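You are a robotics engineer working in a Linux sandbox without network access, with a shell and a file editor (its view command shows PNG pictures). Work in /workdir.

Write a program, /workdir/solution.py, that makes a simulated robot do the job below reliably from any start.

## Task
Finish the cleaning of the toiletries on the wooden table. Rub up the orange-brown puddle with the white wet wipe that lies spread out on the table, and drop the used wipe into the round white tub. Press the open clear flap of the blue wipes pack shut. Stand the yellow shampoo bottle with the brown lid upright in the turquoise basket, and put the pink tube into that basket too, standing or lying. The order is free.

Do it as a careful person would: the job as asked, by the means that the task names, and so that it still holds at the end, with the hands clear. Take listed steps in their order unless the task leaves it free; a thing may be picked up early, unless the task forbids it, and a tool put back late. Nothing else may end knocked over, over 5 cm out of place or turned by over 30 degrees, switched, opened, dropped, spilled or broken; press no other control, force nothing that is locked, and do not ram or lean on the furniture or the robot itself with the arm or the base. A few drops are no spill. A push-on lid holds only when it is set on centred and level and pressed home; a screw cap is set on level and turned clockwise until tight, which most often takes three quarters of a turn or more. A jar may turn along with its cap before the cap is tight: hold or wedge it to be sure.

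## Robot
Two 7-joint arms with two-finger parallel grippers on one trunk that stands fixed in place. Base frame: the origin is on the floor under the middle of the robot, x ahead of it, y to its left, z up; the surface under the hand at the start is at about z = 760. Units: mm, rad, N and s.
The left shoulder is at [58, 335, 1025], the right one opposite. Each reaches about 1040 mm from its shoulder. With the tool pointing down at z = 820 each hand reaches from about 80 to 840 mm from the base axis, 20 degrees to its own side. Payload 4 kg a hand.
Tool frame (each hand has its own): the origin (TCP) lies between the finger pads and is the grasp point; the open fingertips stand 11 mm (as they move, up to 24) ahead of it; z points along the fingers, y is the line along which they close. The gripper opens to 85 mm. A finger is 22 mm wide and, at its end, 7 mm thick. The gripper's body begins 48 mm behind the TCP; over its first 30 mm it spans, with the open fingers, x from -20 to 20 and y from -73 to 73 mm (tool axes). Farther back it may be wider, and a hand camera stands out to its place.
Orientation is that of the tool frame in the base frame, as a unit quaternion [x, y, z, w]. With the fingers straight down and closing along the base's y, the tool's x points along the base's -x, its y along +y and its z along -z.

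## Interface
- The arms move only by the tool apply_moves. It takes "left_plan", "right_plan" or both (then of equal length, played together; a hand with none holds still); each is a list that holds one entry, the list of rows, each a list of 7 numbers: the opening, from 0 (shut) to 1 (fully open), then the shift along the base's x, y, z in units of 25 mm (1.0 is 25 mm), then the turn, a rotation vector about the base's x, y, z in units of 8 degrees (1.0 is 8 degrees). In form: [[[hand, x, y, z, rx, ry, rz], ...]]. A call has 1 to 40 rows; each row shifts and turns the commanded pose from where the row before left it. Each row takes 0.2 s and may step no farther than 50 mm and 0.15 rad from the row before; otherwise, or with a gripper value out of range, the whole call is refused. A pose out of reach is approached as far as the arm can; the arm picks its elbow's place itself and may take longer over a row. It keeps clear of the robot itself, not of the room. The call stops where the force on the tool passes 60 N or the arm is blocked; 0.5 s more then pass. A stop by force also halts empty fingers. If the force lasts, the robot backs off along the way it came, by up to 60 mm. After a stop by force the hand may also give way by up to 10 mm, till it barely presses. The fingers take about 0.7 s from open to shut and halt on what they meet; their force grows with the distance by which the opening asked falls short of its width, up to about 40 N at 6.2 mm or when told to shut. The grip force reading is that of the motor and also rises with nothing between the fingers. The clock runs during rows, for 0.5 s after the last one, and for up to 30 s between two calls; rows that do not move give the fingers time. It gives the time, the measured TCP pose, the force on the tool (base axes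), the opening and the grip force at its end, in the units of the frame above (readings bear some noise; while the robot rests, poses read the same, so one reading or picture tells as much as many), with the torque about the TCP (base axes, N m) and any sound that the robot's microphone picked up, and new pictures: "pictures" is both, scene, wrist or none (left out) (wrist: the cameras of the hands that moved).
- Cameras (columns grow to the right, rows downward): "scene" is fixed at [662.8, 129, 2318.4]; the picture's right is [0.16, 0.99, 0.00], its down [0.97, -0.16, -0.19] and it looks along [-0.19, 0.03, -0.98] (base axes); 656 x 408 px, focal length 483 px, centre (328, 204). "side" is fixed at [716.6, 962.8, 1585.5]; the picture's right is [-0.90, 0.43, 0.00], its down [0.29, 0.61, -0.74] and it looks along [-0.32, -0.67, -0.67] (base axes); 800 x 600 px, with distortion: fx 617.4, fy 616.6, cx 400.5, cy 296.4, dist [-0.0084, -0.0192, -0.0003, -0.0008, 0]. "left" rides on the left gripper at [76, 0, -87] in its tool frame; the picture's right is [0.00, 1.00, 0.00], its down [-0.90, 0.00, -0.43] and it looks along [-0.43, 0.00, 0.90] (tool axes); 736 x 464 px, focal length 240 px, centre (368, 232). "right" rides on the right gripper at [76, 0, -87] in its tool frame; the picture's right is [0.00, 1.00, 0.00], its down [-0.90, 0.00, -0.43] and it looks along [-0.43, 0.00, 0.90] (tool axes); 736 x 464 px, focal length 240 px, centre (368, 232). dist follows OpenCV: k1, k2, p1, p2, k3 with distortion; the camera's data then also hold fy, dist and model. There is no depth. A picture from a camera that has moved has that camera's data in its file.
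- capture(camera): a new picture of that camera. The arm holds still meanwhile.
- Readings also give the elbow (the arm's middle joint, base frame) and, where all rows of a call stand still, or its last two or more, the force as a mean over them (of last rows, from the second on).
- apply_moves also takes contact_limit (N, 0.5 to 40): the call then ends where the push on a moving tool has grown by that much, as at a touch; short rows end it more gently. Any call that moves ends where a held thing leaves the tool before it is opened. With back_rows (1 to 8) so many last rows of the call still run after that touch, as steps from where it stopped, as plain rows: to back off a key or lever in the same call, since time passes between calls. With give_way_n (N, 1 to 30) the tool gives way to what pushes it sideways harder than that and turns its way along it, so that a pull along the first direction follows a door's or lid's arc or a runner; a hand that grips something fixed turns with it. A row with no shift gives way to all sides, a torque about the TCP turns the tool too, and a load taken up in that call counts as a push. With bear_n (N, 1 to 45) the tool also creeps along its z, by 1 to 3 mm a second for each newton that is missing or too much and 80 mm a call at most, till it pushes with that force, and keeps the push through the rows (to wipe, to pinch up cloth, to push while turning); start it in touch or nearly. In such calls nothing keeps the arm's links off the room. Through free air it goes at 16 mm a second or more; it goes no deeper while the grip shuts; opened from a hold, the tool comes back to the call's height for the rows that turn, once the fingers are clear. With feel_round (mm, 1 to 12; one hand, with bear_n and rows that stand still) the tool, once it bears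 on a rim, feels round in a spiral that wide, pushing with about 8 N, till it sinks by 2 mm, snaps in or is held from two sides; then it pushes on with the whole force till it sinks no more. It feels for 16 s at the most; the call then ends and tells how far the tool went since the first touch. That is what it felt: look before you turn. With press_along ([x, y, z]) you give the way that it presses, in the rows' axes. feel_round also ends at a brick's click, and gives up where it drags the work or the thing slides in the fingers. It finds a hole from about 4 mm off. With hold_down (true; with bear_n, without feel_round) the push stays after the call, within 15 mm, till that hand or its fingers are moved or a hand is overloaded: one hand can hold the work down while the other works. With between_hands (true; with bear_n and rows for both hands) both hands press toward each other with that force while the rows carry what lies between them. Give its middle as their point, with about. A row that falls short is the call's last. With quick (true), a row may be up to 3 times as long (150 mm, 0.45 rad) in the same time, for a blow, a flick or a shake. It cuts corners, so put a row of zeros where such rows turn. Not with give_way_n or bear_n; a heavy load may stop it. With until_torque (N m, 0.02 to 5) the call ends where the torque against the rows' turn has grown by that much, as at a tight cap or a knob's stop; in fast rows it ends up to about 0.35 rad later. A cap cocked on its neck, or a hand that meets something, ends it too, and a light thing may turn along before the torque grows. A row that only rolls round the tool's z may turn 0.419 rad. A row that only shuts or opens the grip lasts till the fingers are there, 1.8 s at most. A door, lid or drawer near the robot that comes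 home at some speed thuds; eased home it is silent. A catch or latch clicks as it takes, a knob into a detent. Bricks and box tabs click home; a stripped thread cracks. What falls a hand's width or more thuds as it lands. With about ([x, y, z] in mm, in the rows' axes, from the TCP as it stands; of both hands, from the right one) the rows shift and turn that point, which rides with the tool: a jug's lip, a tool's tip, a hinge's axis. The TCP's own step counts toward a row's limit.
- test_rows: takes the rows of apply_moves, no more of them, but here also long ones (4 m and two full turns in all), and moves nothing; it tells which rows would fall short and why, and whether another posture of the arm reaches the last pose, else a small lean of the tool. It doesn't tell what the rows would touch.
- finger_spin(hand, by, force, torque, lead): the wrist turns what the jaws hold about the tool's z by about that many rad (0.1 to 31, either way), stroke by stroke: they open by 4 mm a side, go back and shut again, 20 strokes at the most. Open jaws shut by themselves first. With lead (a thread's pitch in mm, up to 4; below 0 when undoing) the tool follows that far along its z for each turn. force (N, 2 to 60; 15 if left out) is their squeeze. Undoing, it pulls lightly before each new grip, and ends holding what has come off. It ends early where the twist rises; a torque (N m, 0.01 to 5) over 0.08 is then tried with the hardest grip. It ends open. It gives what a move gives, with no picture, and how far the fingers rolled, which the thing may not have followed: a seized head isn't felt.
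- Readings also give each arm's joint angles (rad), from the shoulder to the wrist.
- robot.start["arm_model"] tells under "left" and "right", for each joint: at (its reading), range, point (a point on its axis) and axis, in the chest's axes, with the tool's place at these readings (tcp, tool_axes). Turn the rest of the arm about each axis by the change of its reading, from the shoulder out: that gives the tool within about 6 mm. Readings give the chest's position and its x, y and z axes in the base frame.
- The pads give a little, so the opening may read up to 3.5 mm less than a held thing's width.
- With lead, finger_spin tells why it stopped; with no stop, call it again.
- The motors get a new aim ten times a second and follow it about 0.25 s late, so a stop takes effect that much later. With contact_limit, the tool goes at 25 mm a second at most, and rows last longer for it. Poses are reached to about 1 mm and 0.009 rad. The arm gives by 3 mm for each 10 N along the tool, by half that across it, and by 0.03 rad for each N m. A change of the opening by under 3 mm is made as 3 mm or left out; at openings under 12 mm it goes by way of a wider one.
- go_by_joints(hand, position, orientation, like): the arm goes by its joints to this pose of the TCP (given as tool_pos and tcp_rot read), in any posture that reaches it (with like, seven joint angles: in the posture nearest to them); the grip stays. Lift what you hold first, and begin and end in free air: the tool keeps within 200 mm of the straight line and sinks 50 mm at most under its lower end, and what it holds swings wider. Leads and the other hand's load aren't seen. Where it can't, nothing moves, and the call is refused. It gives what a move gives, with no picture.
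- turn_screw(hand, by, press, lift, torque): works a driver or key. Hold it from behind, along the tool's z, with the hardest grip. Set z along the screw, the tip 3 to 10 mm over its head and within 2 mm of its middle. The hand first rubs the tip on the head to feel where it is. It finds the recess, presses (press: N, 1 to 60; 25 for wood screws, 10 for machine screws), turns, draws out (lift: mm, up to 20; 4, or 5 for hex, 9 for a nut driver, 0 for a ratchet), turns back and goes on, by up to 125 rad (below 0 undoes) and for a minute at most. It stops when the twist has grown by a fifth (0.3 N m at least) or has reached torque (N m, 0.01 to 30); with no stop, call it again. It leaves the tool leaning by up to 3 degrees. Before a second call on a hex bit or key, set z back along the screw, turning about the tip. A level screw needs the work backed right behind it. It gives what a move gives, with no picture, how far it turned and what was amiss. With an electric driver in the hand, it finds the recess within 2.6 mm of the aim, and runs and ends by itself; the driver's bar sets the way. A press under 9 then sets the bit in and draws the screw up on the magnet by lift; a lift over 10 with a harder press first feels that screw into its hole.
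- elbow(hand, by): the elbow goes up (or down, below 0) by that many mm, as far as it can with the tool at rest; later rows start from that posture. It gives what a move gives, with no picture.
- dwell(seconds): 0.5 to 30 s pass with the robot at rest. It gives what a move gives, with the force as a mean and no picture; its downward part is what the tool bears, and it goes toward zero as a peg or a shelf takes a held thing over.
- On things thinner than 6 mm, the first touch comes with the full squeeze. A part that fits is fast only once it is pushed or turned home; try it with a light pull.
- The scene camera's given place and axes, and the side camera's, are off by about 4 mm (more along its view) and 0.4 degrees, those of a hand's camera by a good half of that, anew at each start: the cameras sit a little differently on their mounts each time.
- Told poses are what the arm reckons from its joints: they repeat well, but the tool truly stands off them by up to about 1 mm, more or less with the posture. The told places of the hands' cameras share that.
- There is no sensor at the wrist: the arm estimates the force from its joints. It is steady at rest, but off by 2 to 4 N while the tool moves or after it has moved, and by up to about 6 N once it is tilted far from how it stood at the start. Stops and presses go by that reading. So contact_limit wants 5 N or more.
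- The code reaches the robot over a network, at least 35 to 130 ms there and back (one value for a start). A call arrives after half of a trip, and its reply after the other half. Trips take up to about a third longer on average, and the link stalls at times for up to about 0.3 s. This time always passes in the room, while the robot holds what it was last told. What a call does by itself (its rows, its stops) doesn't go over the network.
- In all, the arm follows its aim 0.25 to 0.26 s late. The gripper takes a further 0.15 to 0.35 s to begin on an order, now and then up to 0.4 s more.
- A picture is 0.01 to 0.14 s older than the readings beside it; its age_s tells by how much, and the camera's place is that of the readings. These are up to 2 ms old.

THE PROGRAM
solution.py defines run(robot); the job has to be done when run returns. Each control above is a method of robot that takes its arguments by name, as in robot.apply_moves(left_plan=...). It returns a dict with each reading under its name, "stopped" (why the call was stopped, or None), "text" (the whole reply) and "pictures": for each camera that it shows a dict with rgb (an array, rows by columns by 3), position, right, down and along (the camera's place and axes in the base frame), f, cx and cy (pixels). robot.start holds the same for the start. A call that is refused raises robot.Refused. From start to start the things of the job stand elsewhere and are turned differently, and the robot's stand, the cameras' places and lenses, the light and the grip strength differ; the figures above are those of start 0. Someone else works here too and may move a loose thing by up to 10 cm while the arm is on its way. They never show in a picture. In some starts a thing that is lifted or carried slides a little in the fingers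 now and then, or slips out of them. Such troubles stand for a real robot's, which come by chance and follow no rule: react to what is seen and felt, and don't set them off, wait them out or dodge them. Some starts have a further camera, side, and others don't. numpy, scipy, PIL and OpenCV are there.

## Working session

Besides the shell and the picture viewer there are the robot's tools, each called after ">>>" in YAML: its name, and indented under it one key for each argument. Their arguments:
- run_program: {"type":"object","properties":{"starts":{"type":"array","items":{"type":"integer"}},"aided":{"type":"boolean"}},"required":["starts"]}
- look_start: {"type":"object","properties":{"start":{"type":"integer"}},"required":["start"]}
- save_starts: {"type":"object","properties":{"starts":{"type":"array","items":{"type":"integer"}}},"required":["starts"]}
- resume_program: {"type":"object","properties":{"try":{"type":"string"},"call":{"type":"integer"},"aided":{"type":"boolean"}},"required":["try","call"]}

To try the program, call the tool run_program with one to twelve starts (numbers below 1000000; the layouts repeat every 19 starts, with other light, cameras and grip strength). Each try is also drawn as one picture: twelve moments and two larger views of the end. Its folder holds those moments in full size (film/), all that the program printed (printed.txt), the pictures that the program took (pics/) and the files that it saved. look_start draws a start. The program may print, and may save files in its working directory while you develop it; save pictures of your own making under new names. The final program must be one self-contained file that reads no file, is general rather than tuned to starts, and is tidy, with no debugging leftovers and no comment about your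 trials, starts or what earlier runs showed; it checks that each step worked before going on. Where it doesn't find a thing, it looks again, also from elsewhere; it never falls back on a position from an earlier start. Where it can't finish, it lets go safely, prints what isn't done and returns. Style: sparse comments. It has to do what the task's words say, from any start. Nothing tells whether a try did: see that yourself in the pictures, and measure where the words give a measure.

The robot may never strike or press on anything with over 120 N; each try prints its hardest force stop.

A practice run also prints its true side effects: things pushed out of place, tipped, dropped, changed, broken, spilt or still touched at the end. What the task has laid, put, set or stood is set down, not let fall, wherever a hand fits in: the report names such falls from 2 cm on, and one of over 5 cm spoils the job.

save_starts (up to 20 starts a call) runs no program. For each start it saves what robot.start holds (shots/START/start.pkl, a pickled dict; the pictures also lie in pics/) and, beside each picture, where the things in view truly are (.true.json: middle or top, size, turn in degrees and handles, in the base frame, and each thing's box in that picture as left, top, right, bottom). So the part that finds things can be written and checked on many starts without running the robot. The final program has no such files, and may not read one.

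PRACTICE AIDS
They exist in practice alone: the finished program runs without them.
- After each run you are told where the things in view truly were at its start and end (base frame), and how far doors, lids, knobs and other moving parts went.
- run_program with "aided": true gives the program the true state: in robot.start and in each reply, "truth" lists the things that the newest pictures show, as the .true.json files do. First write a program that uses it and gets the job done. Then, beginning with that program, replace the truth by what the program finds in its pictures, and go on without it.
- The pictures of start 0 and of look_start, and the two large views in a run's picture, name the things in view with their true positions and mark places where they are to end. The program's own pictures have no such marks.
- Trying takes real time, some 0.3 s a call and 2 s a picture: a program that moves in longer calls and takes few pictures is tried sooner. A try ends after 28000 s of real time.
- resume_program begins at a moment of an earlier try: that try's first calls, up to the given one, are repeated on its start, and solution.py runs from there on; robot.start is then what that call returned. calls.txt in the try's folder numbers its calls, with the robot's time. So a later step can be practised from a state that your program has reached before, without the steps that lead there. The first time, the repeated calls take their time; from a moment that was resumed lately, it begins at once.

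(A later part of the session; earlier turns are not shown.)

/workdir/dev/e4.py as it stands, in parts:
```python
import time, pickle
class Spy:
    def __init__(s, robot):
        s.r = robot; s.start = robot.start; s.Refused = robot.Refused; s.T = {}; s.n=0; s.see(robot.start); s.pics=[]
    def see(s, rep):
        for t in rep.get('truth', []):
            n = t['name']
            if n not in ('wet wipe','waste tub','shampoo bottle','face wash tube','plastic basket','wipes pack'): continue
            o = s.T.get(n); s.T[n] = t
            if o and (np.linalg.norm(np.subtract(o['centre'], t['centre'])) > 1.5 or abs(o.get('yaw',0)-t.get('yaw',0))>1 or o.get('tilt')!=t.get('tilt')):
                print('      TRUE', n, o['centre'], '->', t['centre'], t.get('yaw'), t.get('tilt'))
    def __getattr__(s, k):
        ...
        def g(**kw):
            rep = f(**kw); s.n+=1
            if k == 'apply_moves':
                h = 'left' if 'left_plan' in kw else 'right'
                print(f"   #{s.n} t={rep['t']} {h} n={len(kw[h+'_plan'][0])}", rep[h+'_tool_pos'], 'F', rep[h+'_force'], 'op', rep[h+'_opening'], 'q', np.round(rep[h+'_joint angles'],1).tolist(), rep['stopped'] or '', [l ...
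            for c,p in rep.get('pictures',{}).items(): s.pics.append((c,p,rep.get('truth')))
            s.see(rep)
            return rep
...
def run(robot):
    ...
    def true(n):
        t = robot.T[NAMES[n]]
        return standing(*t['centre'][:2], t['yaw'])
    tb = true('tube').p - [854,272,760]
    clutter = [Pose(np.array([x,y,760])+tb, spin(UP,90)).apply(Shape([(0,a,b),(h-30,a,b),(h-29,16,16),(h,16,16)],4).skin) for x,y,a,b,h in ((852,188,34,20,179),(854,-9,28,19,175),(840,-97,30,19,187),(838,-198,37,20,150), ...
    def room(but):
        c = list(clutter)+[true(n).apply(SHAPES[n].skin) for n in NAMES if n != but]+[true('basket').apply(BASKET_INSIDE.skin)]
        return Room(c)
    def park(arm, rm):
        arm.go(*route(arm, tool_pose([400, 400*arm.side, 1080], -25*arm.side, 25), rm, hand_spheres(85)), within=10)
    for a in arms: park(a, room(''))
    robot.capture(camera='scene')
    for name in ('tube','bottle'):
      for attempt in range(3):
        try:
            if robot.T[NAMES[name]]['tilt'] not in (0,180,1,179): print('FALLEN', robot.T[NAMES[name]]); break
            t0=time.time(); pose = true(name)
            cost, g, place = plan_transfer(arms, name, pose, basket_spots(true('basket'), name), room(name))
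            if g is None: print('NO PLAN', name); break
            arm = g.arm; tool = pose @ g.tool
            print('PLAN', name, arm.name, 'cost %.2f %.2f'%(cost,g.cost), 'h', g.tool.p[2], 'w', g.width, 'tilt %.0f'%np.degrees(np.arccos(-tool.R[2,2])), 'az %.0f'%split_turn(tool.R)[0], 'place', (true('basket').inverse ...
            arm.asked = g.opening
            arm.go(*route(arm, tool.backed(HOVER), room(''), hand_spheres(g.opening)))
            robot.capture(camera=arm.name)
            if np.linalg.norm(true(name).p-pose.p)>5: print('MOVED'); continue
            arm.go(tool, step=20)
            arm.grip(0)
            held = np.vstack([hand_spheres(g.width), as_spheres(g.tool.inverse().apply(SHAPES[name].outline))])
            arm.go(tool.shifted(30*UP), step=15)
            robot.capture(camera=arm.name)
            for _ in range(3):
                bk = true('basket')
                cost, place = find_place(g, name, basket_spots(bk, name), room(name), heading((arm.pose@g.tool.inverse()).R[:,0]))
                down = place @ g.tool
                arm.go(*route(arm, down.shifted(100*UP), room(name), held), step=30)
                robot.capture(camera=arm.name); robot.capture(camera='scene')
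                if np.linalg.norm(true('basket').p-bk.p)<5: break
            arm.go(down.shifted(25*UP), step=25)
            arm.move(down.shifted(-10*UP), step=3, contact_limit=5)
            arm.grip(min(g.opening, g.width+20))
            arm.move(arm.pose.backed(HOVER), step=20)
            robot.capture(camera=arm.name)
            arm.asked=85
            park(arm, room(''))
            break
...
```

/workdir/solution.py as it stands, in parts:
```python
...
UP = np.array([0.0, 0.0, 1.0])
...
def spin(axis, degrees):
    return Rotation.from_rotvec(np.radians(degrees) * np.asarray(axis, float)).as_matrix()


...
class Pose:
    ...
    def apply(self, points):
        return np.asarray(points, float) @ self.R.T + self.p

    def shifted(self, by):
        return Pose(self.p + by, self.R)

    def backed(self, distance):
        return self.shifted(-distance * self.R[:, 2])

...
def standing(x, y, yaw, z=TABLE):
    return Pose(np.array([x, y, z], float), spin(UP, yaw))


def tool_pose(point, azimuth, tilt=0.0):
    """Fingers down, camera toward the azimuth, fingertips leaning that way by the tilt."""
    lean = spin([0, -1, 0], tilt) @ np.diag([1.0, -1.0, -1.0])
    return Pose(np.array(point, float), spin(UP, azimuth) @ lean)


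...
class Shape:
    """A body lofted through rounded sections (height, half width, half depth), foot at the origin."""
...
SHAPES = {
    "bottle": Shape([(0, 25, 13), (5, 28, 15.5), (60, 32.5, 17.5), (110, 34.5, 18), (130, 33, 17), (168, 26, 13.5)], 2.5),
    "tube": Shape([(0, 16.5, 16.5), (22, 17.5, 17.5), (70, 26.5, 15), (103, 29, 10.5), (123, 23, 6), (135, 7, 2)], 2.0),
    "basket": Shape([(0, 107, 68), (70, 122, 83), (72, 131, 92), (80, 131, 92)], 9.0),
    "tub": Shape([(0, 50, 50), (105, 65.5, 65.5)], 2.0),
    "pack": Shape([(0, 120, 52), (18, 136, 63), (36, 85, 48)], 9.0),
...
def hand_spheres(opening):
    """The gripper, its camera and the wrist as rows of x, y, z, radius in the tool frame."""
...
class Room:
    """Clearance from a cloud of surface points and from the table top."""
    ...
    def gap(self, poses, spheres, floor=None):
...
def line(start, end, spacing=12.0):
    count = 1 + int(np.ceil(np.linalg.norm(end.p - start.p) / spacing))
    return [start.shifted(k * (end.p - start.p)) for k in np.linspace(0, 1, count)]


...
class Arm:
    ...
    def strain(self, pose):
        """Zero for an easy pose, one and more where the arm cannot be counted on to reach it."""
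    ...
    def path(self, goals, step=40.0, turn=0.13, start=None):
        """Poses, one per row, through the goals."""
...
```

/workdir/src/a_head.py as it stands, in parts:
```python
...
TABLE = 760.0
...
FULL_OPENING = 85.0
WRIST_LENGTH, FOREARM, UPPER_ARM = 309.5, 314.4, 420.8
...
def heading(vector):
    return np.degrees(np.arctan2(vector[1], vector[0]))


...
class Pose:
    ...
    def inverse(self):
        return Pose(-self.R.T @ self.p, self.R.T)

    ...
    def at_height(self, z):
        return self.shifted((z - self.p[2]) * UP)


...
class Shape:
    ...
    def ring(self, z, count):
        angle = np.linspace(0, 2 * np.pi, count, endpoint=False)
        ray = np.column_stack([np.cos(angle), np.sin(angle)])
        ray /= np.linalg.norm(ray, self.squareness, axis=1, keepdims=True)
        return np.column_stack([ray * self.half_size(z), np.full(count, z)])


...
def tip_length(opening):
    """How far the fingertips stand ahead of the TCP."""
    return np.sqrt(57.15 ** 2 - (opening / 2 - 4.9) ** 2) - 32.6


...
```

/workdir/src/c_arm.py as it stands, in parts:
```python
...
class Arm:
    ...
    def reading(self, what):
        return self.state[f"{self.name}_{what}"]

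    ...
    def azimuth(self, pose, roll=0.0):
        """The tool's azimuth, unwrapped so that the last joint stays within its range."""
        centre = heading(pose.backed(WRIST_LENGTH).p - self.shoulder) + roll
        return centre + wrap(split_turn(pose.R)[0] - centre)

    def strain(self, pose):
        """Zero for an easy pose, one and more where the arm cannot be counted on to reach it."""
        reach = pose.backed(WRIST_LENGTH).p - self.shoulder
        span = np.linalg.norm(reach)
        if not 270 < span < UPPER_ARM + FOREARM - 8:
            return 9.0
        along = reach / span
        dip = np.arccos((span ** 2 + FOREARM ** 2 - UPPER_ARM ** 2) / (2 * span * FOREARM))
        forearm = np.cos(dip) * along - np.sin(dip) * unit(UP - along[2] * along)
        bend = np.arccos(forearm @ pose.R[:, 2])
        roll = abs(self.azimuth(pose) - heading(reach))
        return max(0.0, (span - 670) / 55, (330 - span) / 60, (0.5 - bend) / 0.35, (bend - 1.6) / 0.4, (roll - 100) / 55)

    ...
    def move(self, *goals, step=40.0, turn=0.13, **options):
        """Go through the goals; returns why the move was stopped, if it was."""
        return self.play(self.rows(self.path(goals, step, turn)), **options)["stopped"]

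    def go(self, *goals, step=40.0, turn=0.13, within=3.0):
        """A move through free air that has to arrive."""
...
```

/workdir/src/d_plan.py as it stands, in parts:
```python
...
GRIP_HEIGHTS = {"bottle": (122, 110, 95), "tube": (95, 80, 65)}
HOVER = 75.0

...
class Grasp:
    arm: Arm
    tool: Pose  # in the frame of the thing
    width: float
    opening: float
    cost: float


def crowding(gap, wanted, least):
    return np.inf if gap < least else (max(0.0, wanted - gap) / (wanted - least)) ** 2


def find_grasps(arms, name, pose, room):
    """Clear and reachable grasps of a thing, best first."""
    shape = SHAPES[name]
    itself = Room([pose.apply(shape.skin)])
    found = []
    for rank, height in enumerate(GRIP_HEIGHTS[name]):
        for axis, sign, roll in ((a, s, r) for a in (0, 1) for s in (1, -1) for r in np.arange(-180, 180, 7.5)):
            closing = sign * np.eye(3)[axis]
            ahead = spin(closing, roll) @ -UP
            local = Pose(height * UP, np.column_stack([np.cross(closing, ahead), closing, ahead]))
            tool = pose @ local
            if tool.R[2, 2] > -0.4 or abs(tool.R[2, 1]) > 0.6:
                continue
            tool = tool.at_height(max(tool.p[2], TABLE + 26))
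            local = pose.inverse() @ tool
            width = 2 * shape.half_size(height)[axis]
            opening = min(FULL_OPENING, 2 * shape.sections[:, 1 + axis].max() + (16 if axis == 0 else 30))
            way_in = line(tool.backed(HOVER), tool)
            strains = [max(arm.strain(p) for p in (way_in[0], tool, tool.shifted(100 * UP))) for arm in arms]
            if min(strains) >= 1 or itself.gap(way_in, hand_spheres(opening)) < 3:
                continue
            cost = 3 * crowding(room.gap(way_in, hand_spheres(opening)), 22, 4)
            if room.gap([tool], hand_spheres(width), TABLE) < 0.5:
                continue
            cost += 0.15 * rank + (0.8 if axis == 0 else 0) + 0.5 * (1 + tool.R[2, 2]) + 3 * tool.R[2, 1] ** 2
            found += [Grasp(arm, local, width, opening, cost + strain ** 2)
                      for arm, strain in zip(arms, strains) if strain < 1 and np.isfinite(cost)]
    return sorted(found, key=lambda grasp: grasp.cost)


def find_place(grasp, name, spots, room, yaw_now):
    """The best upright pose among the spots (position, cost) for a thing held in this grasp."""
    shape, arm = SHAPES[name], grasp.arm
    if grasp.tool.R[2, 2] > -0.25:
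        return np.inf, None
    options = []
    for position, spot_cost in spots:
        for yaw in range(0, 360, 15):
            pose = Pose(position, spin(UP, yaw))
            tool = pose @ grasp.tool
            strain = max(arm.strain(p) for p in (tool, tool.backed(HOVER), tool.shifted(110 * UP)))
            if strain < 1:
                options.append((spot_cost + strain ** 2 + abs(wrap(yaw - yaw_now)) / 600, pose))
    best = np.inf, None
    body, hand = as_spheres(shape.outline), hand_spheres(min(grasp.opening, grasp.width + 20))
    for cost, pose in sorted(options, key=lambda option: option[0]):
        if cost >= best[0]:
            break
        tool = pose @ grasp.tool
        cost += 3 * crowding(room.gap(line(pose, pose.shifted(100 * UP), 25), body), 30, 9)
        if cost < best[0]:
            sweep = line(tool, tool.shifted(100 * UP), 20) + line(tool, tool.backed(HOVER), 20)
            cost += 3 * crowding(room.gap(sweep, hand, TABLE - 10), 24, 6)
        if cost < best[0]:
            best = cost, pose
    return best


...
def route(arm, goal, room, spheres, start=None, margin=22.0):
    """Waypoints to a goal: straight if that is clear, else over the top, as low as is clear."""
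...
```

>>> run_program:
  starts: [0,8]
  aided: true

```text
start 0: the program ran to its end; ended at 40 s after 19 calls; force stops 0; side effects: none; picture: runs/006_start0/film.png
truly, at the start (base frame, mm): wet wipe middle [371.0, 25.0, 761.0], its own corners [[451.0, 91.0, 760.0], [273.0, 61.0, 760.0], [280.0, 24.0, 761.0], [457.0, 54.0, 761.0]], 66% lying open; waste tub middle [305.0, 598.0, 813.0], turned 102.0 degrees; wipes pack flap middle [434.0, -246.0, 823.0], turned to 120.0 degrees (shut 0.0, open 176.0); shampoo bottle middle [636.0, -201.0, 833.0], turned -23.0 degrees; basket top [569.0, 480.0, 764.0], turned -22.0 degrees; face wash tube middle [854.0, 272.0, 833.0], turned -82.0 degrees; plastic basket middle [569.0, 480.0, 800.0], turned -22.0 degrees; shampoo bottle lid middle [636.0, -201.0, 915.0], turned to -0.0 degrees (shut 0.0, open 150.0); wipes pack middle [427.0, -204.0, 778.0], turned -170.0 degrees; bottle cap middle [840.0, -97.0, 932.0], turned -90.0 degrees; bottle cap middle [854.0, -9.0, 920.0], turned -88.0 degrees
truly, at the end (base frame, mm): wet wipe middle [371.0, 25.0, 761.0], its own corners [[451.0, 91.0, 760.0], [273.0, 61.0, 760.0], [280.0, 24.0, 761.0], [457.0, 54.0, 761.0]], 66% lying open; waste tub middle [305.0, 598.0, 813.0], turned 102.0 degrees; wipes pack flap middle [434.0, -246.0, 823.0], turned to 120.0 degrees (shut 0.0, open 176.0); shampoo bottle middle [541.0, 490.0, 836.0], turned -33.0 degrees; basket top [569.0, 480.0, 764.0], turned -22.0 degrees; face wash tube middle [854.0, 272.0, 833.0], turned -82.0 degrees; plastic basket middle [569.0, 480.0, 800.0], turned -22.0 degrees; shampoo bottle lid middle [541.0, 490.0, 918.0], turned to -0.0 degrees (shut 0.0, open 150.0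); wipes pack middle [427.0, -204.0, 778.0], turned -170.0 degrees
truly, parts that move: wipes pack flap turns from 0 (shut) to 176 (open) degrees: 120 at the start, 120 to 120 on the way, 120 at the end; shampoo bottle lid turns from 0 (shut) to 150 (open) degrees: -0 at the start, -0 to -0 on the way, -0 at the end; body wash bottle lid turns from 0 (shut) to 150 (open) degrees: -0 at the start, -0 to -0 on the way, -0 at the end; soap pump slides from 0 (shut) to 13 (open) mm: -0 at the start, -0 to -0 on the way, -0 at the end
   #1 t=5.1 left n=22 [400.6, 399.8, 1079.9] F [-0.5, -1.1, 1.3] op 85.1 q [-0.8, -0.1, -0.2, 1.9, -0.4, 1.1, 1.1]  
   #2 t=10.1 right n=22 [400.6, -399.4, 1079.3] F [1.3, 4.0, 1.0] op 85.1 q [-0.3, -0.1, 0.2, 2.0, -0.4, 1.1, 1.1]  
NO PLAN tube
PLAN bottle left cost 0.29 0.28 h 122.0 w 34.8 tilt 60 az -23 place [-30.   0.   4.] az -30 dt 0.6
   #4 t=17.9 left n=16 [576.9, -174.5, 919.9] F [1.5, -1.0, 2.3] op 66.4 q [1.6, 1.0, 1.0, 1.7, 0.5, -0.2, -1.4]  
   #6 t=19.4 left n=4 [636.2, -201.1, 881.7] F [0.4, -1.0, 1.3] op 66.4 q [1.4, 1.1, 0.9, 1.5, 0.5, -0.2, -1.4]  
   #7 t=22.1 left n=1 [636.2, -201.4, 882.1] F [0.6, -0.7, 1.3] op 35.5 q [1.4, 1.1, 0.9, 1.5, 0.5, -0.2, -1.4]  
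   #8 t=23.1 left n=2 [635.5, -201.5, 911.2] F [0.8, -2.0, -0.4] op 35.5 q [1.4, 1.0, 0.9, 1.5, 0.5, -0.1, -1.4]  
      TRUE shampoo bottle [636.0, -201.0, 834.0] -> [635.0, -202.0, 863.0] -24.0 0
   #10 t=29.9 left n=28 [541.9, 492.2, 985.9] F [0.5, -2.3, 2.0] op 34.7 q [-0.1, 0.7, 1.1, 2.0, 1.5, -1.7, -0.7]  
      TRUE shampoo bottle [636.0, -202.0, 863.0] -> [540.0, 493.0, 932.0] -30.0 2
   #13 t=31.4 left n=3 [541.6, 491.5, 911.1] F [-0.5, -1.8, 0.6] op 34.7 q [-0.2, 0.9, 1.0, 2.1, 1.4, -1.7, -0.5]  
      TRUE shampoo bottle [540.0, 493.0, 933.0] -> [540.0, 492.0, 857.0] -30.0 2
   #14 t=33.9 left n=12 [542.1, 491.3, 891.0] F [0.6, -2.5, 2.9] op 34.7 q [-0.2, 0.9, 1.0, 2.1, 1.4, -1.7, -0.5] stopped in row 9 (left hand): the force on the tool changed by as much as was asked; the commanded pose now lies on the row's line, as far along as the tool got 
      TRUE shampoo bottle [540.0, 492.0, 857.0] -> [540.0, 492.0, 837.0] -30.0 2
   #15 t=35.5 left n=1 [541.3, 491.2, 891.1] F [0.7, -2.3, 2.3] op 54.7 q [-0.2, 0.9, 1.0, 2.1, 1.4, -1.7, -0.5]  
      TRUE shampoo bottle [540.0, 492.0, 837.0] -> [541.0, 490.0, 836.0] -33.0 0
   #16 t=36.9 left n=4 [485.1, 524.5, 928.6] F [1.2, -0.5, 3.0] op 54.7 q [-0.4, 0.8, 1.0, 2.1, 1.6, -1.7, -0.4]  
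   #18 t=39.4 left n=6 [399.9, 399.9, 1080.0] F [-0.4, -0.2, -0.2] op 84.8 q [1.1, 0.5, 2.2, 2.0, 2.3, -1.5, -1.4]

start 8: the program ran to its end; ended at 35 s after 19 calls; force stops 0; side effects: none; picture: runs/006_start8/film.png
truly, at the start (base frame, mm): wet wipe middle [421.0, -25.0, 761.0], its own corners [[501.0, 41.0, 760.0], [323.0, 11.0, 760.0], [330.0, -26.0, 761.0], [507.0, 4.0, 761.0]], 66% lying open; waste tub middle [407.0, 417.0, 813.0], turned -134.0 degrees; wipes pack flap middle [484.0, -296.0, 823.0], turned to 120.0 degrees (shut 0.0, open 176.0); shampoo bottle middle [762.0, -231.0, 833.0], turned -106.0 degrees; basket top [712.0, 213.0, 764.0], turned -93.0 degrees; face wash tube middle [904.0, 222.0, 833.0], turned -82.0 degrees; plastic basket middle [712.0, 213.0, 800.0], turned -93.0 degrees; wipes pack middle [477.0, -254.0, 778.0], turned -170.0 degrees; shampoo bottle lid middle [762.0, -231.0, 915.0], turned to -0.0 degrees (shut 0.0, open 150.0)
truly, at the end (base frame, mm): wet wipe middle [421.0, -25.0, 761.0], its own corners [[501.0, 41.0, 760.0], [323.0, 11.0, 760.0], [330.0, -26.0, 761.0], [507.0, 4.0, 761.0]], 66% lying open; waste tub middle [407.0, 417.0, 813.0], turned -134.0 degrees; wipes pack flap middle [484.0, -296.0, 823.0], turned to 120.0 degrees (shut 0.0, open 176.0); shampoo bottle middle [711.0, 183.0, 836.0], turned -105.0 degrees; basket top [712.0, 213.0, 764.0], turned -93.0 degrees; face wash tube middle [904.0, 222.0, 833.0], turned -82.0 degrees; plastic basket middle [712.0, 213.0, 800.0], turned -93.0 degrees; wipes pack middle [477.0, -254.0, 778.0], turned -170.0 degrees; shampoo bottle lid middle [711.0, 183.0, 918.0], turned to -0.0 degrees (shut 0.0, open 150.0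)
truly, parts that move: wipes pack flap turns from 0 (shut) to 176 (open) degrees: 120 at the start, 120 to 120 on the way, 120 at the end; shampoo bottle lid turns from 0 (shut) to 150 (open) degrees: -0 at the start, -0 to -0 on the way, -0 at the end; body wash bottle lid turns from 0 (shut) to 150 (open) degrees: -0 at the start, -0 to -0 on the way, -0 at the end
   #1 t=5.0 left n=22 [399.0, 399.4, 1079.9] F [-0.1, -1.3, 1.1] op 85.1 q [-0.1, -0.1, 0.3, 2.0, -0.3, 1.1, 1.0]  
   #2 t=10.0 right n=22 [400.1, -400.1, 1080.0] F [3.5, 0.4, 1.3] op 85.1 q [-1.0, -0.1, -0.4, 1.9, -0.5, 1.1, 1.2]  
NO PLAN tube
PLAN bottle right cost 0.20 0.20 h 122.0 w 34.8 tilt 53 az 74 place [30.  0.  4.] az 75 dt 0.6
   #4 t=14.1 right n=10 [745.5, -288.5, 928.3] F [2.2, -1.8, 1.3] op 66.3 q [-0.5, 1.1, -0.6, 0.9, -0.4, 1.2, 1.7]  
   #6 t=15.6 right n=4 [761.1, -230.4, 882.0] F [4.2, -1.7, 2.5] op 66.3 q [-0.5, 1.2, -0.6, 1.0, -0.4, 1.0, 1.7]  
   #7 t=18.2 right n=1 [762.4, -230.5, 882.0] F [3.3, -1.9, 3.9] op 35.5 q [-0.4, 1.2, -0.6, 1.0, -0.4, 1.0, 1.7]  
   #8 t=19.3 right n=3 [762.1, -231.2, 911.5] F [1.6, -3.5, -1.9] op 35.5 q [-0.4, 1.1, -0.6, 1.0, -0.4, 1.1, 1.6]  
      TRUE shampoo bottle [763.0, -231.0, 834.0] -> [762.0, -231.0, 863.0] -106.0 0
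   #10 t=24.0 right n=18 [709.6, 183.1, 985.3] F [2.9, -2.2, 0.4] op 35.5 q [0.2, 1.0, -0.5, 0.9, -0.4, 0.7, 1.1]  
      TRUE shampoo bottle [762.0, -231.0, 863.0] -> [710.0, 183.0, 937.0] -105.0 0
   #13 t=25.4 right n=3 [710.5, 183.0, 912.0] F [3.7, -1.9, -0.9] op 35.5 q [0.2, 1.1, -0.6, 0.9, -0.4, 0.6, 1.2]  
      TRUE shampoo bottle [710.0, 183.0, 937.0] -> [711.0, 183.0, 863.0] -105.0 0
   #14 t=28.4 right n=13 [710.9, 183.0, 885.2] F [2.7, -1.5, 2.4] op 35.5 q [0.2, 1.2, -0.6, 1.0, -0.4, 0.6, 1.3] stopped in row 12 (right hand): the force on the tool changed by as much as was asked; the commanded pose now lies on the row's line, as far along as the tool got 
      TRUE shampoo bottle [711.0, 183.0, 863.0] -> [711.0, 183.0, 837.0] -105.0 0
   #15 t=29.5 right n=1 [710.8, 183.1, 885.3] F [2.7, -1.6, 1.7] op 54.7 q [0.2, 1.2, -0.6, 1.0, -0.4, 0.5, 1.3]  
   #16 t=30.8 right n=4 [694.4, 125.7, 930.8] F [3.7, -1.8, 1.3] op 55.3 q [0.1, 1.0, -0.6, 1.2, -0.4, 0.5, 1.3]  
   #18 t=34.9 right n=16 [399.9, -399.7, 1079.5] F [3.2, -0.1, -0.5] op 84.7 q [-0.7, -0.1, -0.2, 1.9, -0.4, 1.1, 1.1]
```

```bash
cd /workdir; cat > dev/t1.py <<'E'
import pickle, numpy as np, sys
sys.path.insert(0,'.')
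from solution import *
st=pickle.load(open('shots/8/start.pkl','rb'))
arm=Arm(None,st,'left')
for tx,ty in ((854,272),(904,172),(854,122)):
  pose=standing(tx,ty,-82)
  room=Room([Pose(np.array([tx-2,ty-84,760]), spin(UP,93)).apply(Shape([(0,34,20),(149,34,20),(150,16,16),(179,16,16)],4).skin)])
  itself=Room([pose.apply(SHAPES['tube'].skin)])
  for h in (95,80,65,50):
   for op in (74,):
    out=[]
    for tilt in (35,45,55,65):
     for az,back in ((8,0),(8,6),(0,4),(-8,4)):
      tool=tool_pose([tx,ty,760+h],az,tilt).backed(back)
      w=line(tool.backed(75),tool)
      out.append('%.1f/%.0f/%.0f'%(max(arm.strain(p) for p in (w[0],tool,tool.shifted(100*UP))), room.gap(w,hand_spheres(op)), itself.gap(w,hand_spheres(op))))
     out.append('|')
    if h==80 or ty==272: print(tx,ty,h,' '.join(out))
E
python3 dev/t1.py
```

```text
854 272 95 0.0/-8/8 0.0/-8/8 0.2/-7/8 0.2/-4/9 | 0.7/-8/8 0.7/-7/8 1.1/-6/9 1.2/0/10 | 0.7/-7/8 0.7/-8/8 1.1/-2/9 1.2/0/10 | 0.1/-8/8 0.1/-5/8 0.3/-0/9 0.3/0/9 |
854 272 80 0.1/-9/9 0.1/-8/9 0.2/-7/9 0.3/-4/9 | 0.8/-8/9 0.8/-7/9 1.2/-7/9 1.2/0/10 | 0.7/-8/9 0.7/-9/9 1.1/-2/9 1.1/0/10 | 0.1/-9/9 0.0/-5/9 0.2/0/9 0.2/1/10 |
854 272 65 0.2/-8/8 0.2/-8/10 0.3/-7/8 0.3/-4/6 | 0.8/-8/10 0.8/-7/10 1.2/-7/10 1.2/0/11 | 0.7/-7/10 0.6/-8/10 1.0/-2/10 1.0/0/11 | 0.0/-8/11 0.0/-5/10 0.1/-0/11 0.1/0/11 |
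854 272 50 0.2/-8/6 0.2/-8/9 0.4/-7/6 0.4/-4/3 | 0.8/-9/12 0.8/-7/12 1.2/-7/11 1.3/0/11 | 0.6/-7/12 0.6/-9/12 0.9/-2/12 0.9/0/12 | 0.0/-9/13 0.0/-5/13 0.0/-0/13 0.0/0/13 |
904 172 80 0.8/-9/9 0.7/-8/9 0.6/-7/9 0.5/-4/9 | 0.2/-8/9 0.2/-7/9 0.6/-7/9 0.9/0/10 | 0.4/-8/9 0.3/-9/9 0.7/-2/9 1.2/0/10 | 0.1/-9/9 0.1/-5/9 0.4/0/9 0.6/1/10 |
854 122 80 0.2/-9/9 0.2/-8/9 0.0/-7/9 0.0/-4/9 | 0.1/-8/9 0.1/-7/9 0.6/-7/9 0.9/0/10 | 0.1/-8/9 0.1/-9/9 0.5/-2/9 1.0/0/10 | 0.0/-9/9 0.0/-5/9 0.1/0/9 0.3/1/10 |
```

```bash
cd /workdir; python3 - <<'E'
import re
s=open('src/d_plan.py').read()
a=s.index('def find_grasps'); b=s.index('def find_place')
s=s[:a]+'''def grip_frames(name):
    """Tool poses in a thing's frame: as approached, as held once the jaws have squared it up, and a cost."""
    for askew in GRIP_ASKEW[name]:
        for flat, base in ((True, 90), (True, 270), (False, 0), (False, 180)):
            if not flat and abs(askew) > 20:
                continue
            for roll in np.arange(-180, 180, 7.5):
                square = spin(UP, base - 90) @ spin([0, 1, 0], roll) @ np.diag([-1.0, 1.0, -1.0])
                turned = spin(UP, askew) @ square
                for rank, height in enumerate(GRIP_HEIGHTS[name]):
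                    cost = 0.15 * rank + (0 if flat else 0.8) + abs(askew) / GRIP_ASKEW_COST[name]
                    yield Pose(height * UP, turned), Pose(height * UP, square if flat else turned), cost


def find_grasps(arms, name, pose, room):
    """Clear and reachable grasps of a thing, best first."""
    shape = SHAPES[name]
    itself = Room([pose.apply(shape.skin)])
    found = []
    for local, held, cost in grip_frames(name):
        tool = pose @ local
        if tool.R[2, 2] > -0.33 or abs(tool.R[2, 1]) > 0.6:
            continue
        width = np.ptp(shape.ring(held.p[2], 28) @ held.R[:, 1])
        raised = max(0.0, TABLE + 2 + tip_length(width) * -tool.R[2, 2] + 11 * abs(tool.R[2, 0]) - tool.p[2])
        tool, held = tool.shifted(raised * UP), held.shifted(raised * pose.R[2])
        strains = [max(arm.strain(p) for p in (tool.backed(HOVER), tool, tool.shifted(100 * UP))) for arm in arms]
        if min(strains) >= 1:
            continue
        way_in = line(tool.backed(HOVER), tool)
        near = shape.skin[abs(shape.skin[:, 2] - local.p[2]) < 25]
        opening = min(FULL_OPENING, np.ptp(near @ local.R[:, 1]) + 22)
        hand = hand_spheres(opening)
        cost += crowding(itself.gap(way_in, hand), 8, 3) + 3 * crowding(room.gap(way_in, hand), 22, 4)
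        if np.isfinite(cost) and room.gap([tool], hand_spheres(width), TABLE) > 0.5:
            cost += 0.5 * (1 + tool.R[2, 2]) + 3 * tool.R[2, 1] ** 2
            found += [Grasp(arm, tool, held, width, opening, cost + strain ** 2)
                      for arm, strain in zip(arms, strains) if strain < 1]
    return sorted(found, key=lambda grasp: grasp.cost)


'''+s[b:]
s=s.replace("HOVER = 75.0","""GRIP_ASKEW = {"bottle": (0, -12, 12), "tube": (0, -10, 10, -20, 20, -28, 28, -36, 36)}
GRIP_ASKEW_COST = {"bottle": 20, "tube": 50}
HOVER = 75.0""")
s=s.replace("    tool: Pose  # in the frame of the thing\n","    tool: Pose\n    held: Pose  # the tool in the frame of the thing\n")
s=s.replace("grasp.tool.R[2, 2] > -0.25","grasp.held.R[2, 2] > -0.25").replace("pose @ grasp.tool","pose @ grasp.held")
open('src/d_plan.py','w').write(s)
s=open('src/c_arm.py').read()
s=s.replace("(0.5 - bend) / 0.35","(0.5 - bend) / 0.8")
s+='''    def lift_elbow(self):
        reach = self.pose.backed(WRIST_LENGTH).p - self.shoulder
        span = np.linalg.norm(reach)
        rise = np.arccos(np.clip((span ** 2 + UPPER_ARM ** 2 - FOREARM ** 2) / (2 * span * UPPER_ARM), -1, 1))
        highest = self.shoulder[2] + UPPER_ARM * np.sin(rise + np.arcsin(reach[2] / span))
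        if highest - self.reading("elbow")[2] > 15:
            self.state.update(self.robot.elbow(hand=self.name, by=float(highest - self.reading("elbow")[2] - 3)))

    def swing_to(self, pose):
        """By the joints, into the plain elbow-up posture; for high poses and an empty hand."""
        toward = np.radians(heading(pose.backed(WRIST_LENGTH).p - self.shoulder))
        roll = np.radians(self.azimuth(pose)) - toward
        like = [-self.side * toward, 0.3, 0.0, 1.7, 0.0, 0.9, -self.side * roll]
        self.state.update(self.robot.go_by_joints(
            hand=self.name, position=pose.p.tolist(), orientation=Rotation.from_matrix(pose.R).as_quat().tolist(),
            like=[float(angle) for angle in like]))

'''
open('src/c_arm.py','w').write(s)
s=open('dev/e4.py').read()
s=s.replace("import time, pickle","import time, pickle\n_log=open('log.txt','w')\ndef log(*a): print(*a, file=_log, flush=True)")
s=s.replace("print('      TRUE'","log('      TRUE'").replace('print(f"   #','log(f"   #').replace("print('PLAN'","log('PLAN'")
s=s.replace("if k == 'apply_moves':\n                h = 'left' if 'left_plan' in kw else 'right'","if k in ('apply_moves','elbow','go_by_joints'):\n                h = kw.get('hand') or ('left' if 'left_plan' in kw else 'right')")
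s=s.replace("n={len(kw[h+'_plan'][0])}","{len(kw[h+'_plan'][0]) if k=='apply_moves' else k}")
s=s.replace("tool = pose @ g.tool","tool = g.tool").replace("g.tool.p[2], 'w'","g.held.p[2], 'w'").replace("@g.tool","@g.held").replace("@ g.tool","@ g.held").replace("g.tool.inverse()","g.held.inverse()")
s=s.replace("""arm.go(*route(arm, tool_pose([400, 400*arm.side, 1080], -25*arm.side, 25), rm, hand_spheres(85)), within=10)""","""
        if arm.pose.p[2] < 1040: arm.move(arm.pose.at_height(1050).shifted(np.array([min(0,600-arm.pose.p[0])/3,0,0])))
        arm.swing_to(tool_pose([480, 380*arm.side, 1080], -20*arm.side, 20))""")
s=s.replace("            robot.capture(camera=arm.name)\n            if np.linalg.norm(true(name)","            arm.lift_elbow(); robot.capture(camera=arm.name)\n            if np.linalg.norm(true(name)")
s=s.replace("                robot.capture(camera=arm.name); robot.capture(camera='scene')\n                if","                arm.lift_elbow(); robot.capture(camera=arm.name); robot.capture(camera='scene')\n                if")
s=s.replace("    robot.capture(camera='scene')\n    for name","    for c in ('scene','left','right'): robot.capture(camera=c)\n    for name")
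open('dev/e4.py','w').write(s)
E
cat src/a_head.py src/c_arm.py src/d_plan.py dev/e4.py > solution.py; python3 -c "import solution"
```

```text
(no output)
```

>>> run_program:
  starts: [0,11]
  aided: true

```text
start 0: the program ran to its end; ended at 97 s after 41 calls; force stops 0; side effects: none; picture: runs/007_start0/film.png
truly, at the start (base frame, mm): wet wipe middle [371.0, 25.0, 761.0], its own corners [[451.0, 91.0, 760.0], [273.0, 61.0, 760.0], [280.0, 24.0, 761.0], [457.0, 54.0, 761.0]], 66% lying open; waste tub middle [305.0, 598.0, 813.0], turned 102.0 degrees; wipes pack flap middle [434.0, -246.0, 823.0], turned to 120.0 degrees (shut 0.0, open 176.0); shampoo bottle middle [636.0, -201.0, 833.0], turned -23.0 degrees; basket top [569.0, 480.0, 764.0], turned -22.0 degrees; face wash tube middle [854.0, 272.0, 833.0], turned -82.0 degrees; plastic basket middle [569.0, 480.0, 800.0], turned -22.0 degrees; shampoo bottle lid middle [636.0, -201.0, 915.0], turned to -0.0 degrees (shut 0.0, open 150.0); wipes pack middle [427.0, -204.0, 778.0], turned -170.0 degrees; bottle cap middle [840.0, -97.0, 932.0], turned -90.0 degrees; bottle cap middle [854.0, -9.0, 920.0], turned -88.0 degrees
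truly, at the end (base frame, mm): wet wipe middle [371.0, 25.0, 761.0], its own corners [[451.0, 91.0, 760.0], [273.0, 61.0, 760.0], [280.0, 24.0, 761.0], [457.0, 54.0, 761.0]], 66% lying open; waste tub middle [305.0, 598.0, 813.0], turned 102.0 degrees; wipes pack flap middle [434.0, -246.0, 823.0], turned to 120.0 degrees (shut 0.0, open 176.0); shampoo bottle middle [515.0, 501.0, 836.0], turned 61.0 degrees; basket top [569.0, 480.0, 764.0], turned -22.0 degrees; face wash tube middle [617.0, 462.0, 836.0], turned -37.0 degrees; plastic basket middle [569.0, 480.0, 800.0], turned -22.0 degrees; shampoo bottle lid middle [515.0, 501.0, 918.0], turned to -0.0 degrees (shut 0.0, open 150.0); tube cap middle [617.0, 462.0, 774.0], turned -37.0 degrees; wipes pack middle [427.0, -204.0, 778.0], turned -170.0 degrees; sun lotion tube middle [833.0, -304.0, 833.0], turned -98.0 degrees; body wash bottle lid middle [838.0, -198.0, 889.0], turned to -0.0 degrees (shut 0.0, open 150.0); bottle cap middle [852.0, 188.0, 924.0], turned -87.0 degrees
truly, parts that move: wipes pack flap turns from 0 (shut) to 176 (open) degrees: 120 at the start, 120 to 120 on the way, 120 at the end; shampoo bottle lid turns from 0 (shut) to 150 (open) degrees: -0 at the start, -0 to -0 on the way, -0 at the end; body wash bottle lid turns from 0 (shut) to 150 (open) degrees: -0 at the start, -0 to -0 on the way, -0 at the end; soap pump slides from 0 (shut) to 13 (open) mm: -0 at the start, -0 to -0 on the way, -0 at the end

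start 11: the program ran to its end; ended at 81 s after 41 calls; force stops 0; side effects: none; picture: runs/007_start11/film.png
truly, at the start (base frame, mm): wet wipe middle [421.0, -75.0, 761.0], its own corners [[501.0, -9.0, 760.0], [323.0, -39.0, 760.0], [330.0, -76.0, 761.0], [507.0, -46.0, 761.0]], 66% lying open; waste tub middle [538.0, 446.0, 813.0], turned 55.0 degrees; wipes pack flap middle [484.0, -346.0, 823.0], turned to 120.0 degrees (shut 0.0, open 176.0); shampoo bottle middle [603.0, -150.0, 833.0], turned -4.0 degrees; basket top [686.0, 202.0, 764.0], turned -18.0 degrees; face wash tube middle [904.0, 172.0, 833.0], turned -82.0 degrees; plastic basket middle [686.0, 202.0, 800.0], turned -18.0 degrees; shampoo bottle lid middle [603.0, -150.0, 915.0], turned to -0.0 degrees (shut 0.0, open 150.0); wipes pack middle [477.0, -304.0, 778.0], turned -170.0 degrees
truly, at the end (base frame, mm): wet wipe middle [421.0, -75.0, 761.0], its own corners [[501.0, -9.0, 760.0], [323.0, -39.0, 760.0], [330.0, -76.0, 761.0], [507.0, -46.0, 761.0]], 66% lying open; waste tub middle [538.0, 446.0, 813.0], turned 55.0 degrees; wipes pack flap middle [484.0, -346.0, 823.0], turned to 120.0 degrees (shut 0.0, open 176.0); shampoo bottle middle [738.0, 188.0, 836.0], turned 45.0 degrees; basket top [686.0, 202.0, 764.0], turned -18.0 degrees; face wash tube middle [635.0, 225.0, 836.0], turned -71.0 degrees; plastic basket middle [686.0, 202.0, 800.0], turned -18.0 degrees; wipes pack middle [477.0, -304.0, 778.0], turned -170.0 degrees; shampoo bottle lid middle [738.0, 188.0, 918.0], turned to -0.0 degrees (shut 0.0, open 150.0); tube cap middle [635.0, 225.0, 774.0], turned -71.0 degrees; sponge middle [600.0, 620.0, 776.0]
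truly, parts that move: wipes pack flap turns from 0 (shut) to 176 (open) degrees: 120 at the start, 120 to 120 on the way, 120 at the end; shampoo bottle lid turns from 0 (shut) to 150 (open) degrees: -0 at the start, -0 to -0 on the way, -0 at the end; body wash bottle lid turns from 0 (shut) to 150 (open) degrees: -0 at the start, -0 to -0 on the way, -0 at the end
```

```bash
cd /workdir; cut -c1-170 runs/007_start0/log.txt; grep -E "PLAN|TRUE|stopped" runs/007_start11/log.txt | cut -c1-170
```

```text
   #1 t=6.8 left go_by_joints [479.8, 380.3, 1079.9] F [-1.0, -1.2, 1.2] op 85.1 q [-0.5, 0.1, -0.3, 1.7, -0.2, 1.1, 0.7]  
   #2 t=12.7 right go_by_joints [479.8, -380.1, 1079.7] F [1.5, 5.0, 2.3] op 85.1 q [-0.4, 0.1, -0.1, 1.7, -0.2, 1.1, 0.7]  
PLAN tube left cost 1.44 1.01 h 95.0 w 23.181818181818183 tilt 68 az -62 place [55.  0.  4.] az -30 dt 11.7
   #6 t=27.5 left 10 [821.9, 333.0, 883.8] F [-0.5, -0.2, 2.2] op 55.2 q [-0.6, 1.3, -0.6, 0.8, -0.7, 1.1, 1.8]  
   #7 t=29.2 left elbow [822.1, 332.6, 884.1] F [1.3, 0.1, 2.3] op 55.2 q [-0.5, 1.3, -0.3, 0.8, -1.0, 1.2, 2.0]  
   #9 t=30.8 left 4 [854.2, 271.6, 854.4] F [0.6, 0.2, 1.7] op 55.2 q [-0.4, 1.4, -0.3, 0.7, -1.0, 1.1, 1.9]  
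   #10 t=32.2 left 1 [853.9, 271.8, 855.0] F [0.5, -0.4, 1.7] op 28.8 q [-0.4, 1.4, -0.3, 0.7, -1.0, 1.1, 1.9]  
      TRUE face wash tube [854.0, 272.0, 833.0] -> [853.0, 275.0, 833.0] -70.0 179
   #11 t=33.4 left 3 [854.0, 272.7, 884.8] F [1.6, -0.6, 0.9] op 28.8 q [-0.4, 1.3, -0.3, 0.7, -1.0, 1.1, 1.9]  
      TRUE face wash tube [853.0, 275.0, 833.0] -> [853.0, 276.0, 863.0] -70.0 179
   #13 t=37.5 left 14 [619.9, 459.9, 959.3] F [1.5, -1.6, 1.8] op 28.8 q [-1.0, 0.7, -0.4, 2.0, -1.6, 0.8, 2.6]  
      TRUE face wash tube [853.0, 276.0, 863.0] -> [617.0, 462.0, 938.0] -38.0 179
   #16 t=39.2 left 4 [620.4, 459.1, 883.2] F [1.6, -2.2, 1.2] op 28.8 q [-1.0, 0.9, -0.4, 2.0, -1.7, 0.8, 2.9]  
      TRUE face wash tube [617.0, 462.0, 938.0] -> [618.0, 461.0, 861.0] -37.0 179
   #17 t=42.2 left 12 [620.4, 459.5, 857.9] F [1.1, -1.7, 3.2] op 28.8 q [-1.0, 1.0, -0.3, 2.0, -1.7, 0.9, 2.9] stopped in row 12 (left hand): the force on the tool chang
      TRUE face wash tube [618.0, 461.0, 861.0] -> [618.0, 461.0, 836.0] -37.0 180
   #18 t=43.4 left 1 [620.4, 459.6, 858.0] F [0.8, -1.7, 3.3] op 43.5 q [-1.0, 1.0, -0.3, 2.0, -1.7, 0.8, 2.9]  
   #19 t=44.8 left 4 [559.5, 493.2, 886.7] F [-0.5, -2.0, 3.8] op 43.5 q [-1.1, 0.9, -0.3, 2.0, -1.5, 0.9, 2.8]  
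   #21 t=47.1 left 5 [559.7, 493.3, 1050.2] F [1.4, -2.2, 2.4] op 85.1 q [-1.1, 0.5, -0.3, 1.9, -1.3, 1.0, 2.3]  
   #22 t=52.6 left go_by_joints [480.5, 380.1, 1079.4] F [0.4, 0.3, -0.4] op 85.1 q [-0.5, 0.1, -0.2, 1.7, -0.2, 1.0, 0.7]  
PLAN bottle left cost 0.41 0.25 h 122.0 w 34.8 tilt 60 az -23 place [-55.   0.   4.] az 60 dt 3.1
   #23 t=59.7 left 15 [575.9, -175.4, 919.2] F [0.3, -2.1, 2.2] op 58.4 q [1.5, 1.0, 0.9, 1.7, 0.1, -0.2, -1.0]  
   #24 t=63.3 left elbow [575.7, -175.2, 919.8] F [0.7, -2.2, 1.9] op 58.4 q [1.2, 0.8, 0.4, 1.7, -0.9, -0.4, 0.4]  
   #26 t=64.9 left 4 [636.3, -200.5, 881.3] F [0.5, -2.1, 2.5] op 58.4 q [1.1, 0.9, 0.4, 1.5, -0.9, -0.3, 0.3]  
   #27 t=66.8 left 1 [636.0, -200.3, 881.3] F [1.1, -2.4, 2.2] op 35.5 q [1.1, 0.9, 0.4, 1.5, -0.9, -0.3, 0.3]  
   #28 t=68.0 left 3 [635.9, -201.9, 912.6] F [0.1, -1.9, 0.3] op 35.5 q [1.2, 0.9, 0.5, 1.5, -1.0, -0.2, 0.4]  
      TRUE shampoo bottle [636.0, -201.0, 834.0] -> [636.0, -202.0, 865.0] -23.0 0
   #30 t=74.9 left 28 [518.8, 501.7, 985.5] F [-2.2, -3.1, 0.3] op 34.7 q [1.1, 1.0, 1.6, 2.2, -1.2, 0.3, 0.1]  
      TRUE shampoo bottle [636.0, -202.0, 865.0] -> [517.0, 500.0, 932.0] 61.0 2
   #31 t=80.0 left elbow [518.9, 502.0, 986.0] F [-2.1, -3.3, -0.8] op 34.7 q [1.1, 0.8, 1.4, 2.2, 0.8, 0.1, -1.9]  
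      TRUE shampoo bottle [517.0, 500.0, 932.0] -> [517.0, 500.0, 933.0] 61.0 1
   #34 t=81.7 left 4 [517.8, 501.0, 909.8] F [-1.7, -2.8, 0.1] op 34.7 q [1.0, 1.1, 1.3, 2.3, 0.7, -0.1, -2.0]  
      TRUE shampoo bottle [517.0, 500.0, 933.0] -> [516.0, 500.0, 856.0] 60.0 2
   #35 t=84.3 left 12 [517.7, 501.4, 890.4] F [-2.4, -3.1, 1.4] op 34.7 q [1.0, 1.2, 1.3, 2.3, 0.7, -0.2, -2.0] stopped in row 10 (left hand): the force on the tool chang
      TRUE shampoo bottle [516.0, 500.0, 856.0] -> [516.0, 500.0, 837.0] 60.0 1
   #36 t=85.5 left 1 [517.7, 500.7, 890.4] F [-2.7, -2.8, 1.4] op 54.7 q [1.0, 1.2, 1.3, 2.3, 0.7, -0.1, -2.0]  
      TRUE shampoo bottle [516.0, 500.0, 837.0] -> [515.0, 501.0, 836.0] 61.0 0
   #37 t=87.1 left 4 [484.6, 444.5, 928.0] F [-1.7, -1.4, 1.3] op 54.7 q [1.2, 1.0, 1.3, 2.3, 0.7, 0.1, -2.0]  
   #39 t=88.7 left 4 [485.1, 444.5, 1049.7] F [-2.2, -3.0, 1.0] op 84.8 q [1.4, 0.6, 1.5, 2.2, 0.8, 0.5, -1.8]  
   #40 t=96.6 left go_by_joints [480.2, 380.1, 1080.6] F [0.9, -1.1, 1.0] op 84.8 q [-0.3, 0.1, -0.1, 1.7, -0.2, 1.1, 0.7]  
PLAN tube left cost 2.15 1.80 h 95.0 w 23.18181818181818 tilt 53 az -54 place [-55.   0.   4.] az -75 dt 2.6
      TRUE face wash tube [904.0, 172.0, 833.0] -> [904.0, 173.0, 834.0] -65.0 178
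      TRUE face wash tube [904.0, 173.0, 834.0] -> [904.0, 173.0, 861.0] -65.0 178
      TRUE face wash tube [904.0, 174.0, 861.0] -> [633.0, 220.0, 937.0] -71.0 177
      TRUE face wash tube [634.0, 220.0, 938.0] -> [634.0, 221.0, 861.0] -71.0 178
   #18 t=35.1 left 12 [634.1, 219.2, 858.8] F [-1.0, 4.1, -1.3] op 30.0 q [-0.5, 0.8, -0.4, 1.8, -1.3, 0.6, 2.4] stopped in row 12 (left hand): the force on the tool chan
      TRUE face wash tube [634.0, 221.0, 861.0] -> [634.0, 221.0, 837.0] -70.0 177
      TRUE face wash tube [634.0, 221.0, 837.0] -> [635.0, 224.0, 836.0] -71.0 179
      TRUE face wash tube [635.0, 224.0, 836.0] -> [635.0, 225.0, 836.0] -71.0 180
PLAN bottle left cost 0.34 0.25 h 122.0 w 34.8 tilt 60 az -4 place [55.  0.  4.] az 45 dt 2.2
      TRUE shampoo bottle [603.0, -150.0, 833.0] -> [603.0, -151.0, 834.0] -4.0 1
      TRUE shampoo bottle [603.0, -151.0, 834.0] -> [604.0, -149.0, 864.0] -4.0 1
      TRUE shampoo bottle [604.0, -149.0, 863.0] -> [738.0, 186.0, 938.0] 44.0 1
      TRUE shampoo bottle [738.0, 185.0, 938.0] -> [738.0, 185.0, 863.0] 45.0 1
   #35 t=68.0 left 12 [738.5, 185.7, 884.6] F [-4.7, -1.3, 0.7] op 35.5 q [0.8, 1.0, 0.4, 1.3, 0.9, 0.9, -2.0] stopped in row 12 (left hand): the force on the tool change
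      TRUE shampoo bottle [738.0, 185.0, 863.0] -> [739.0, 187.0, 837.0] 45.0 1
      TRUE shampoo bottle [739.0, 187.0, 837.0] -> [738.0, 188.0, 836.0] 45.0 0
```

```bash
cd /workdir; df -h . | tail -1; python3 - <<'E'
s=open('src/d_plan.py').read()
s=s.replace("yield Pose(height * UP, turned), Pose(height * UP, square if flat else turned), cost",
"""back = 8 if name == "bottle" else 2
                    yield Pose(height * UP, turned).backed(back), Pose(height * UP, square if flat else turned).backed(back), cost""")
open('src/d_plan.py','w').write(s)
s=open('dev/e4.py').read()
s=s.replace("""    robot.capture(camera='scene')
    pickle""","""    arm = arms[1]
    for _ in range(3):
        pk = true('pack'); az = heading(pk.R[:,0])+180
        arm.go(*route(arm, tool_pose(pk.p+[0,0,200], az, 15), room(''), hand_spheres(85))); robot.capture(camera='right')
        arm.go(tool_pose(pk.p+[0,0,140], az, 0)); robot.capture(camera='right')
        if np.linalg.norm(true('pack').p-pk.p)<5: break
    park(arm, room(''))
    arm = arms[0]
    w = np.array(robot.T['wet wipe']['centre'])
    arm.go(*route(arm, tool_pose(w+[-20,90,170], 0, 10), room(''), hand_spheres(85))); robot.capture(camera='left')
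    arm.go(*route(arm, tool_pose(w+[0,0,60], -80, 0), room(''), hand_spheres(85))); robot.capture(camera='left')
    arm.go(*route(arm, tool_pose(true('tub').p+[0,0,190], 0, 0), room(''), hand_spheres(85))); robot.capture(camera='left')
    park(arm, room(''))
    for c in ('scene','left','right'): robot.capture(camera=c)
    pickle""")
open('dev/e4.py','w').write(s)
E
cat src/a_head.py src/c_arm.py src/d_plan.py dev/e4.py > solution.py; python3 -c "import solution"
```

```text
/dev/vda        252G  1.7G   80G   3% /
```

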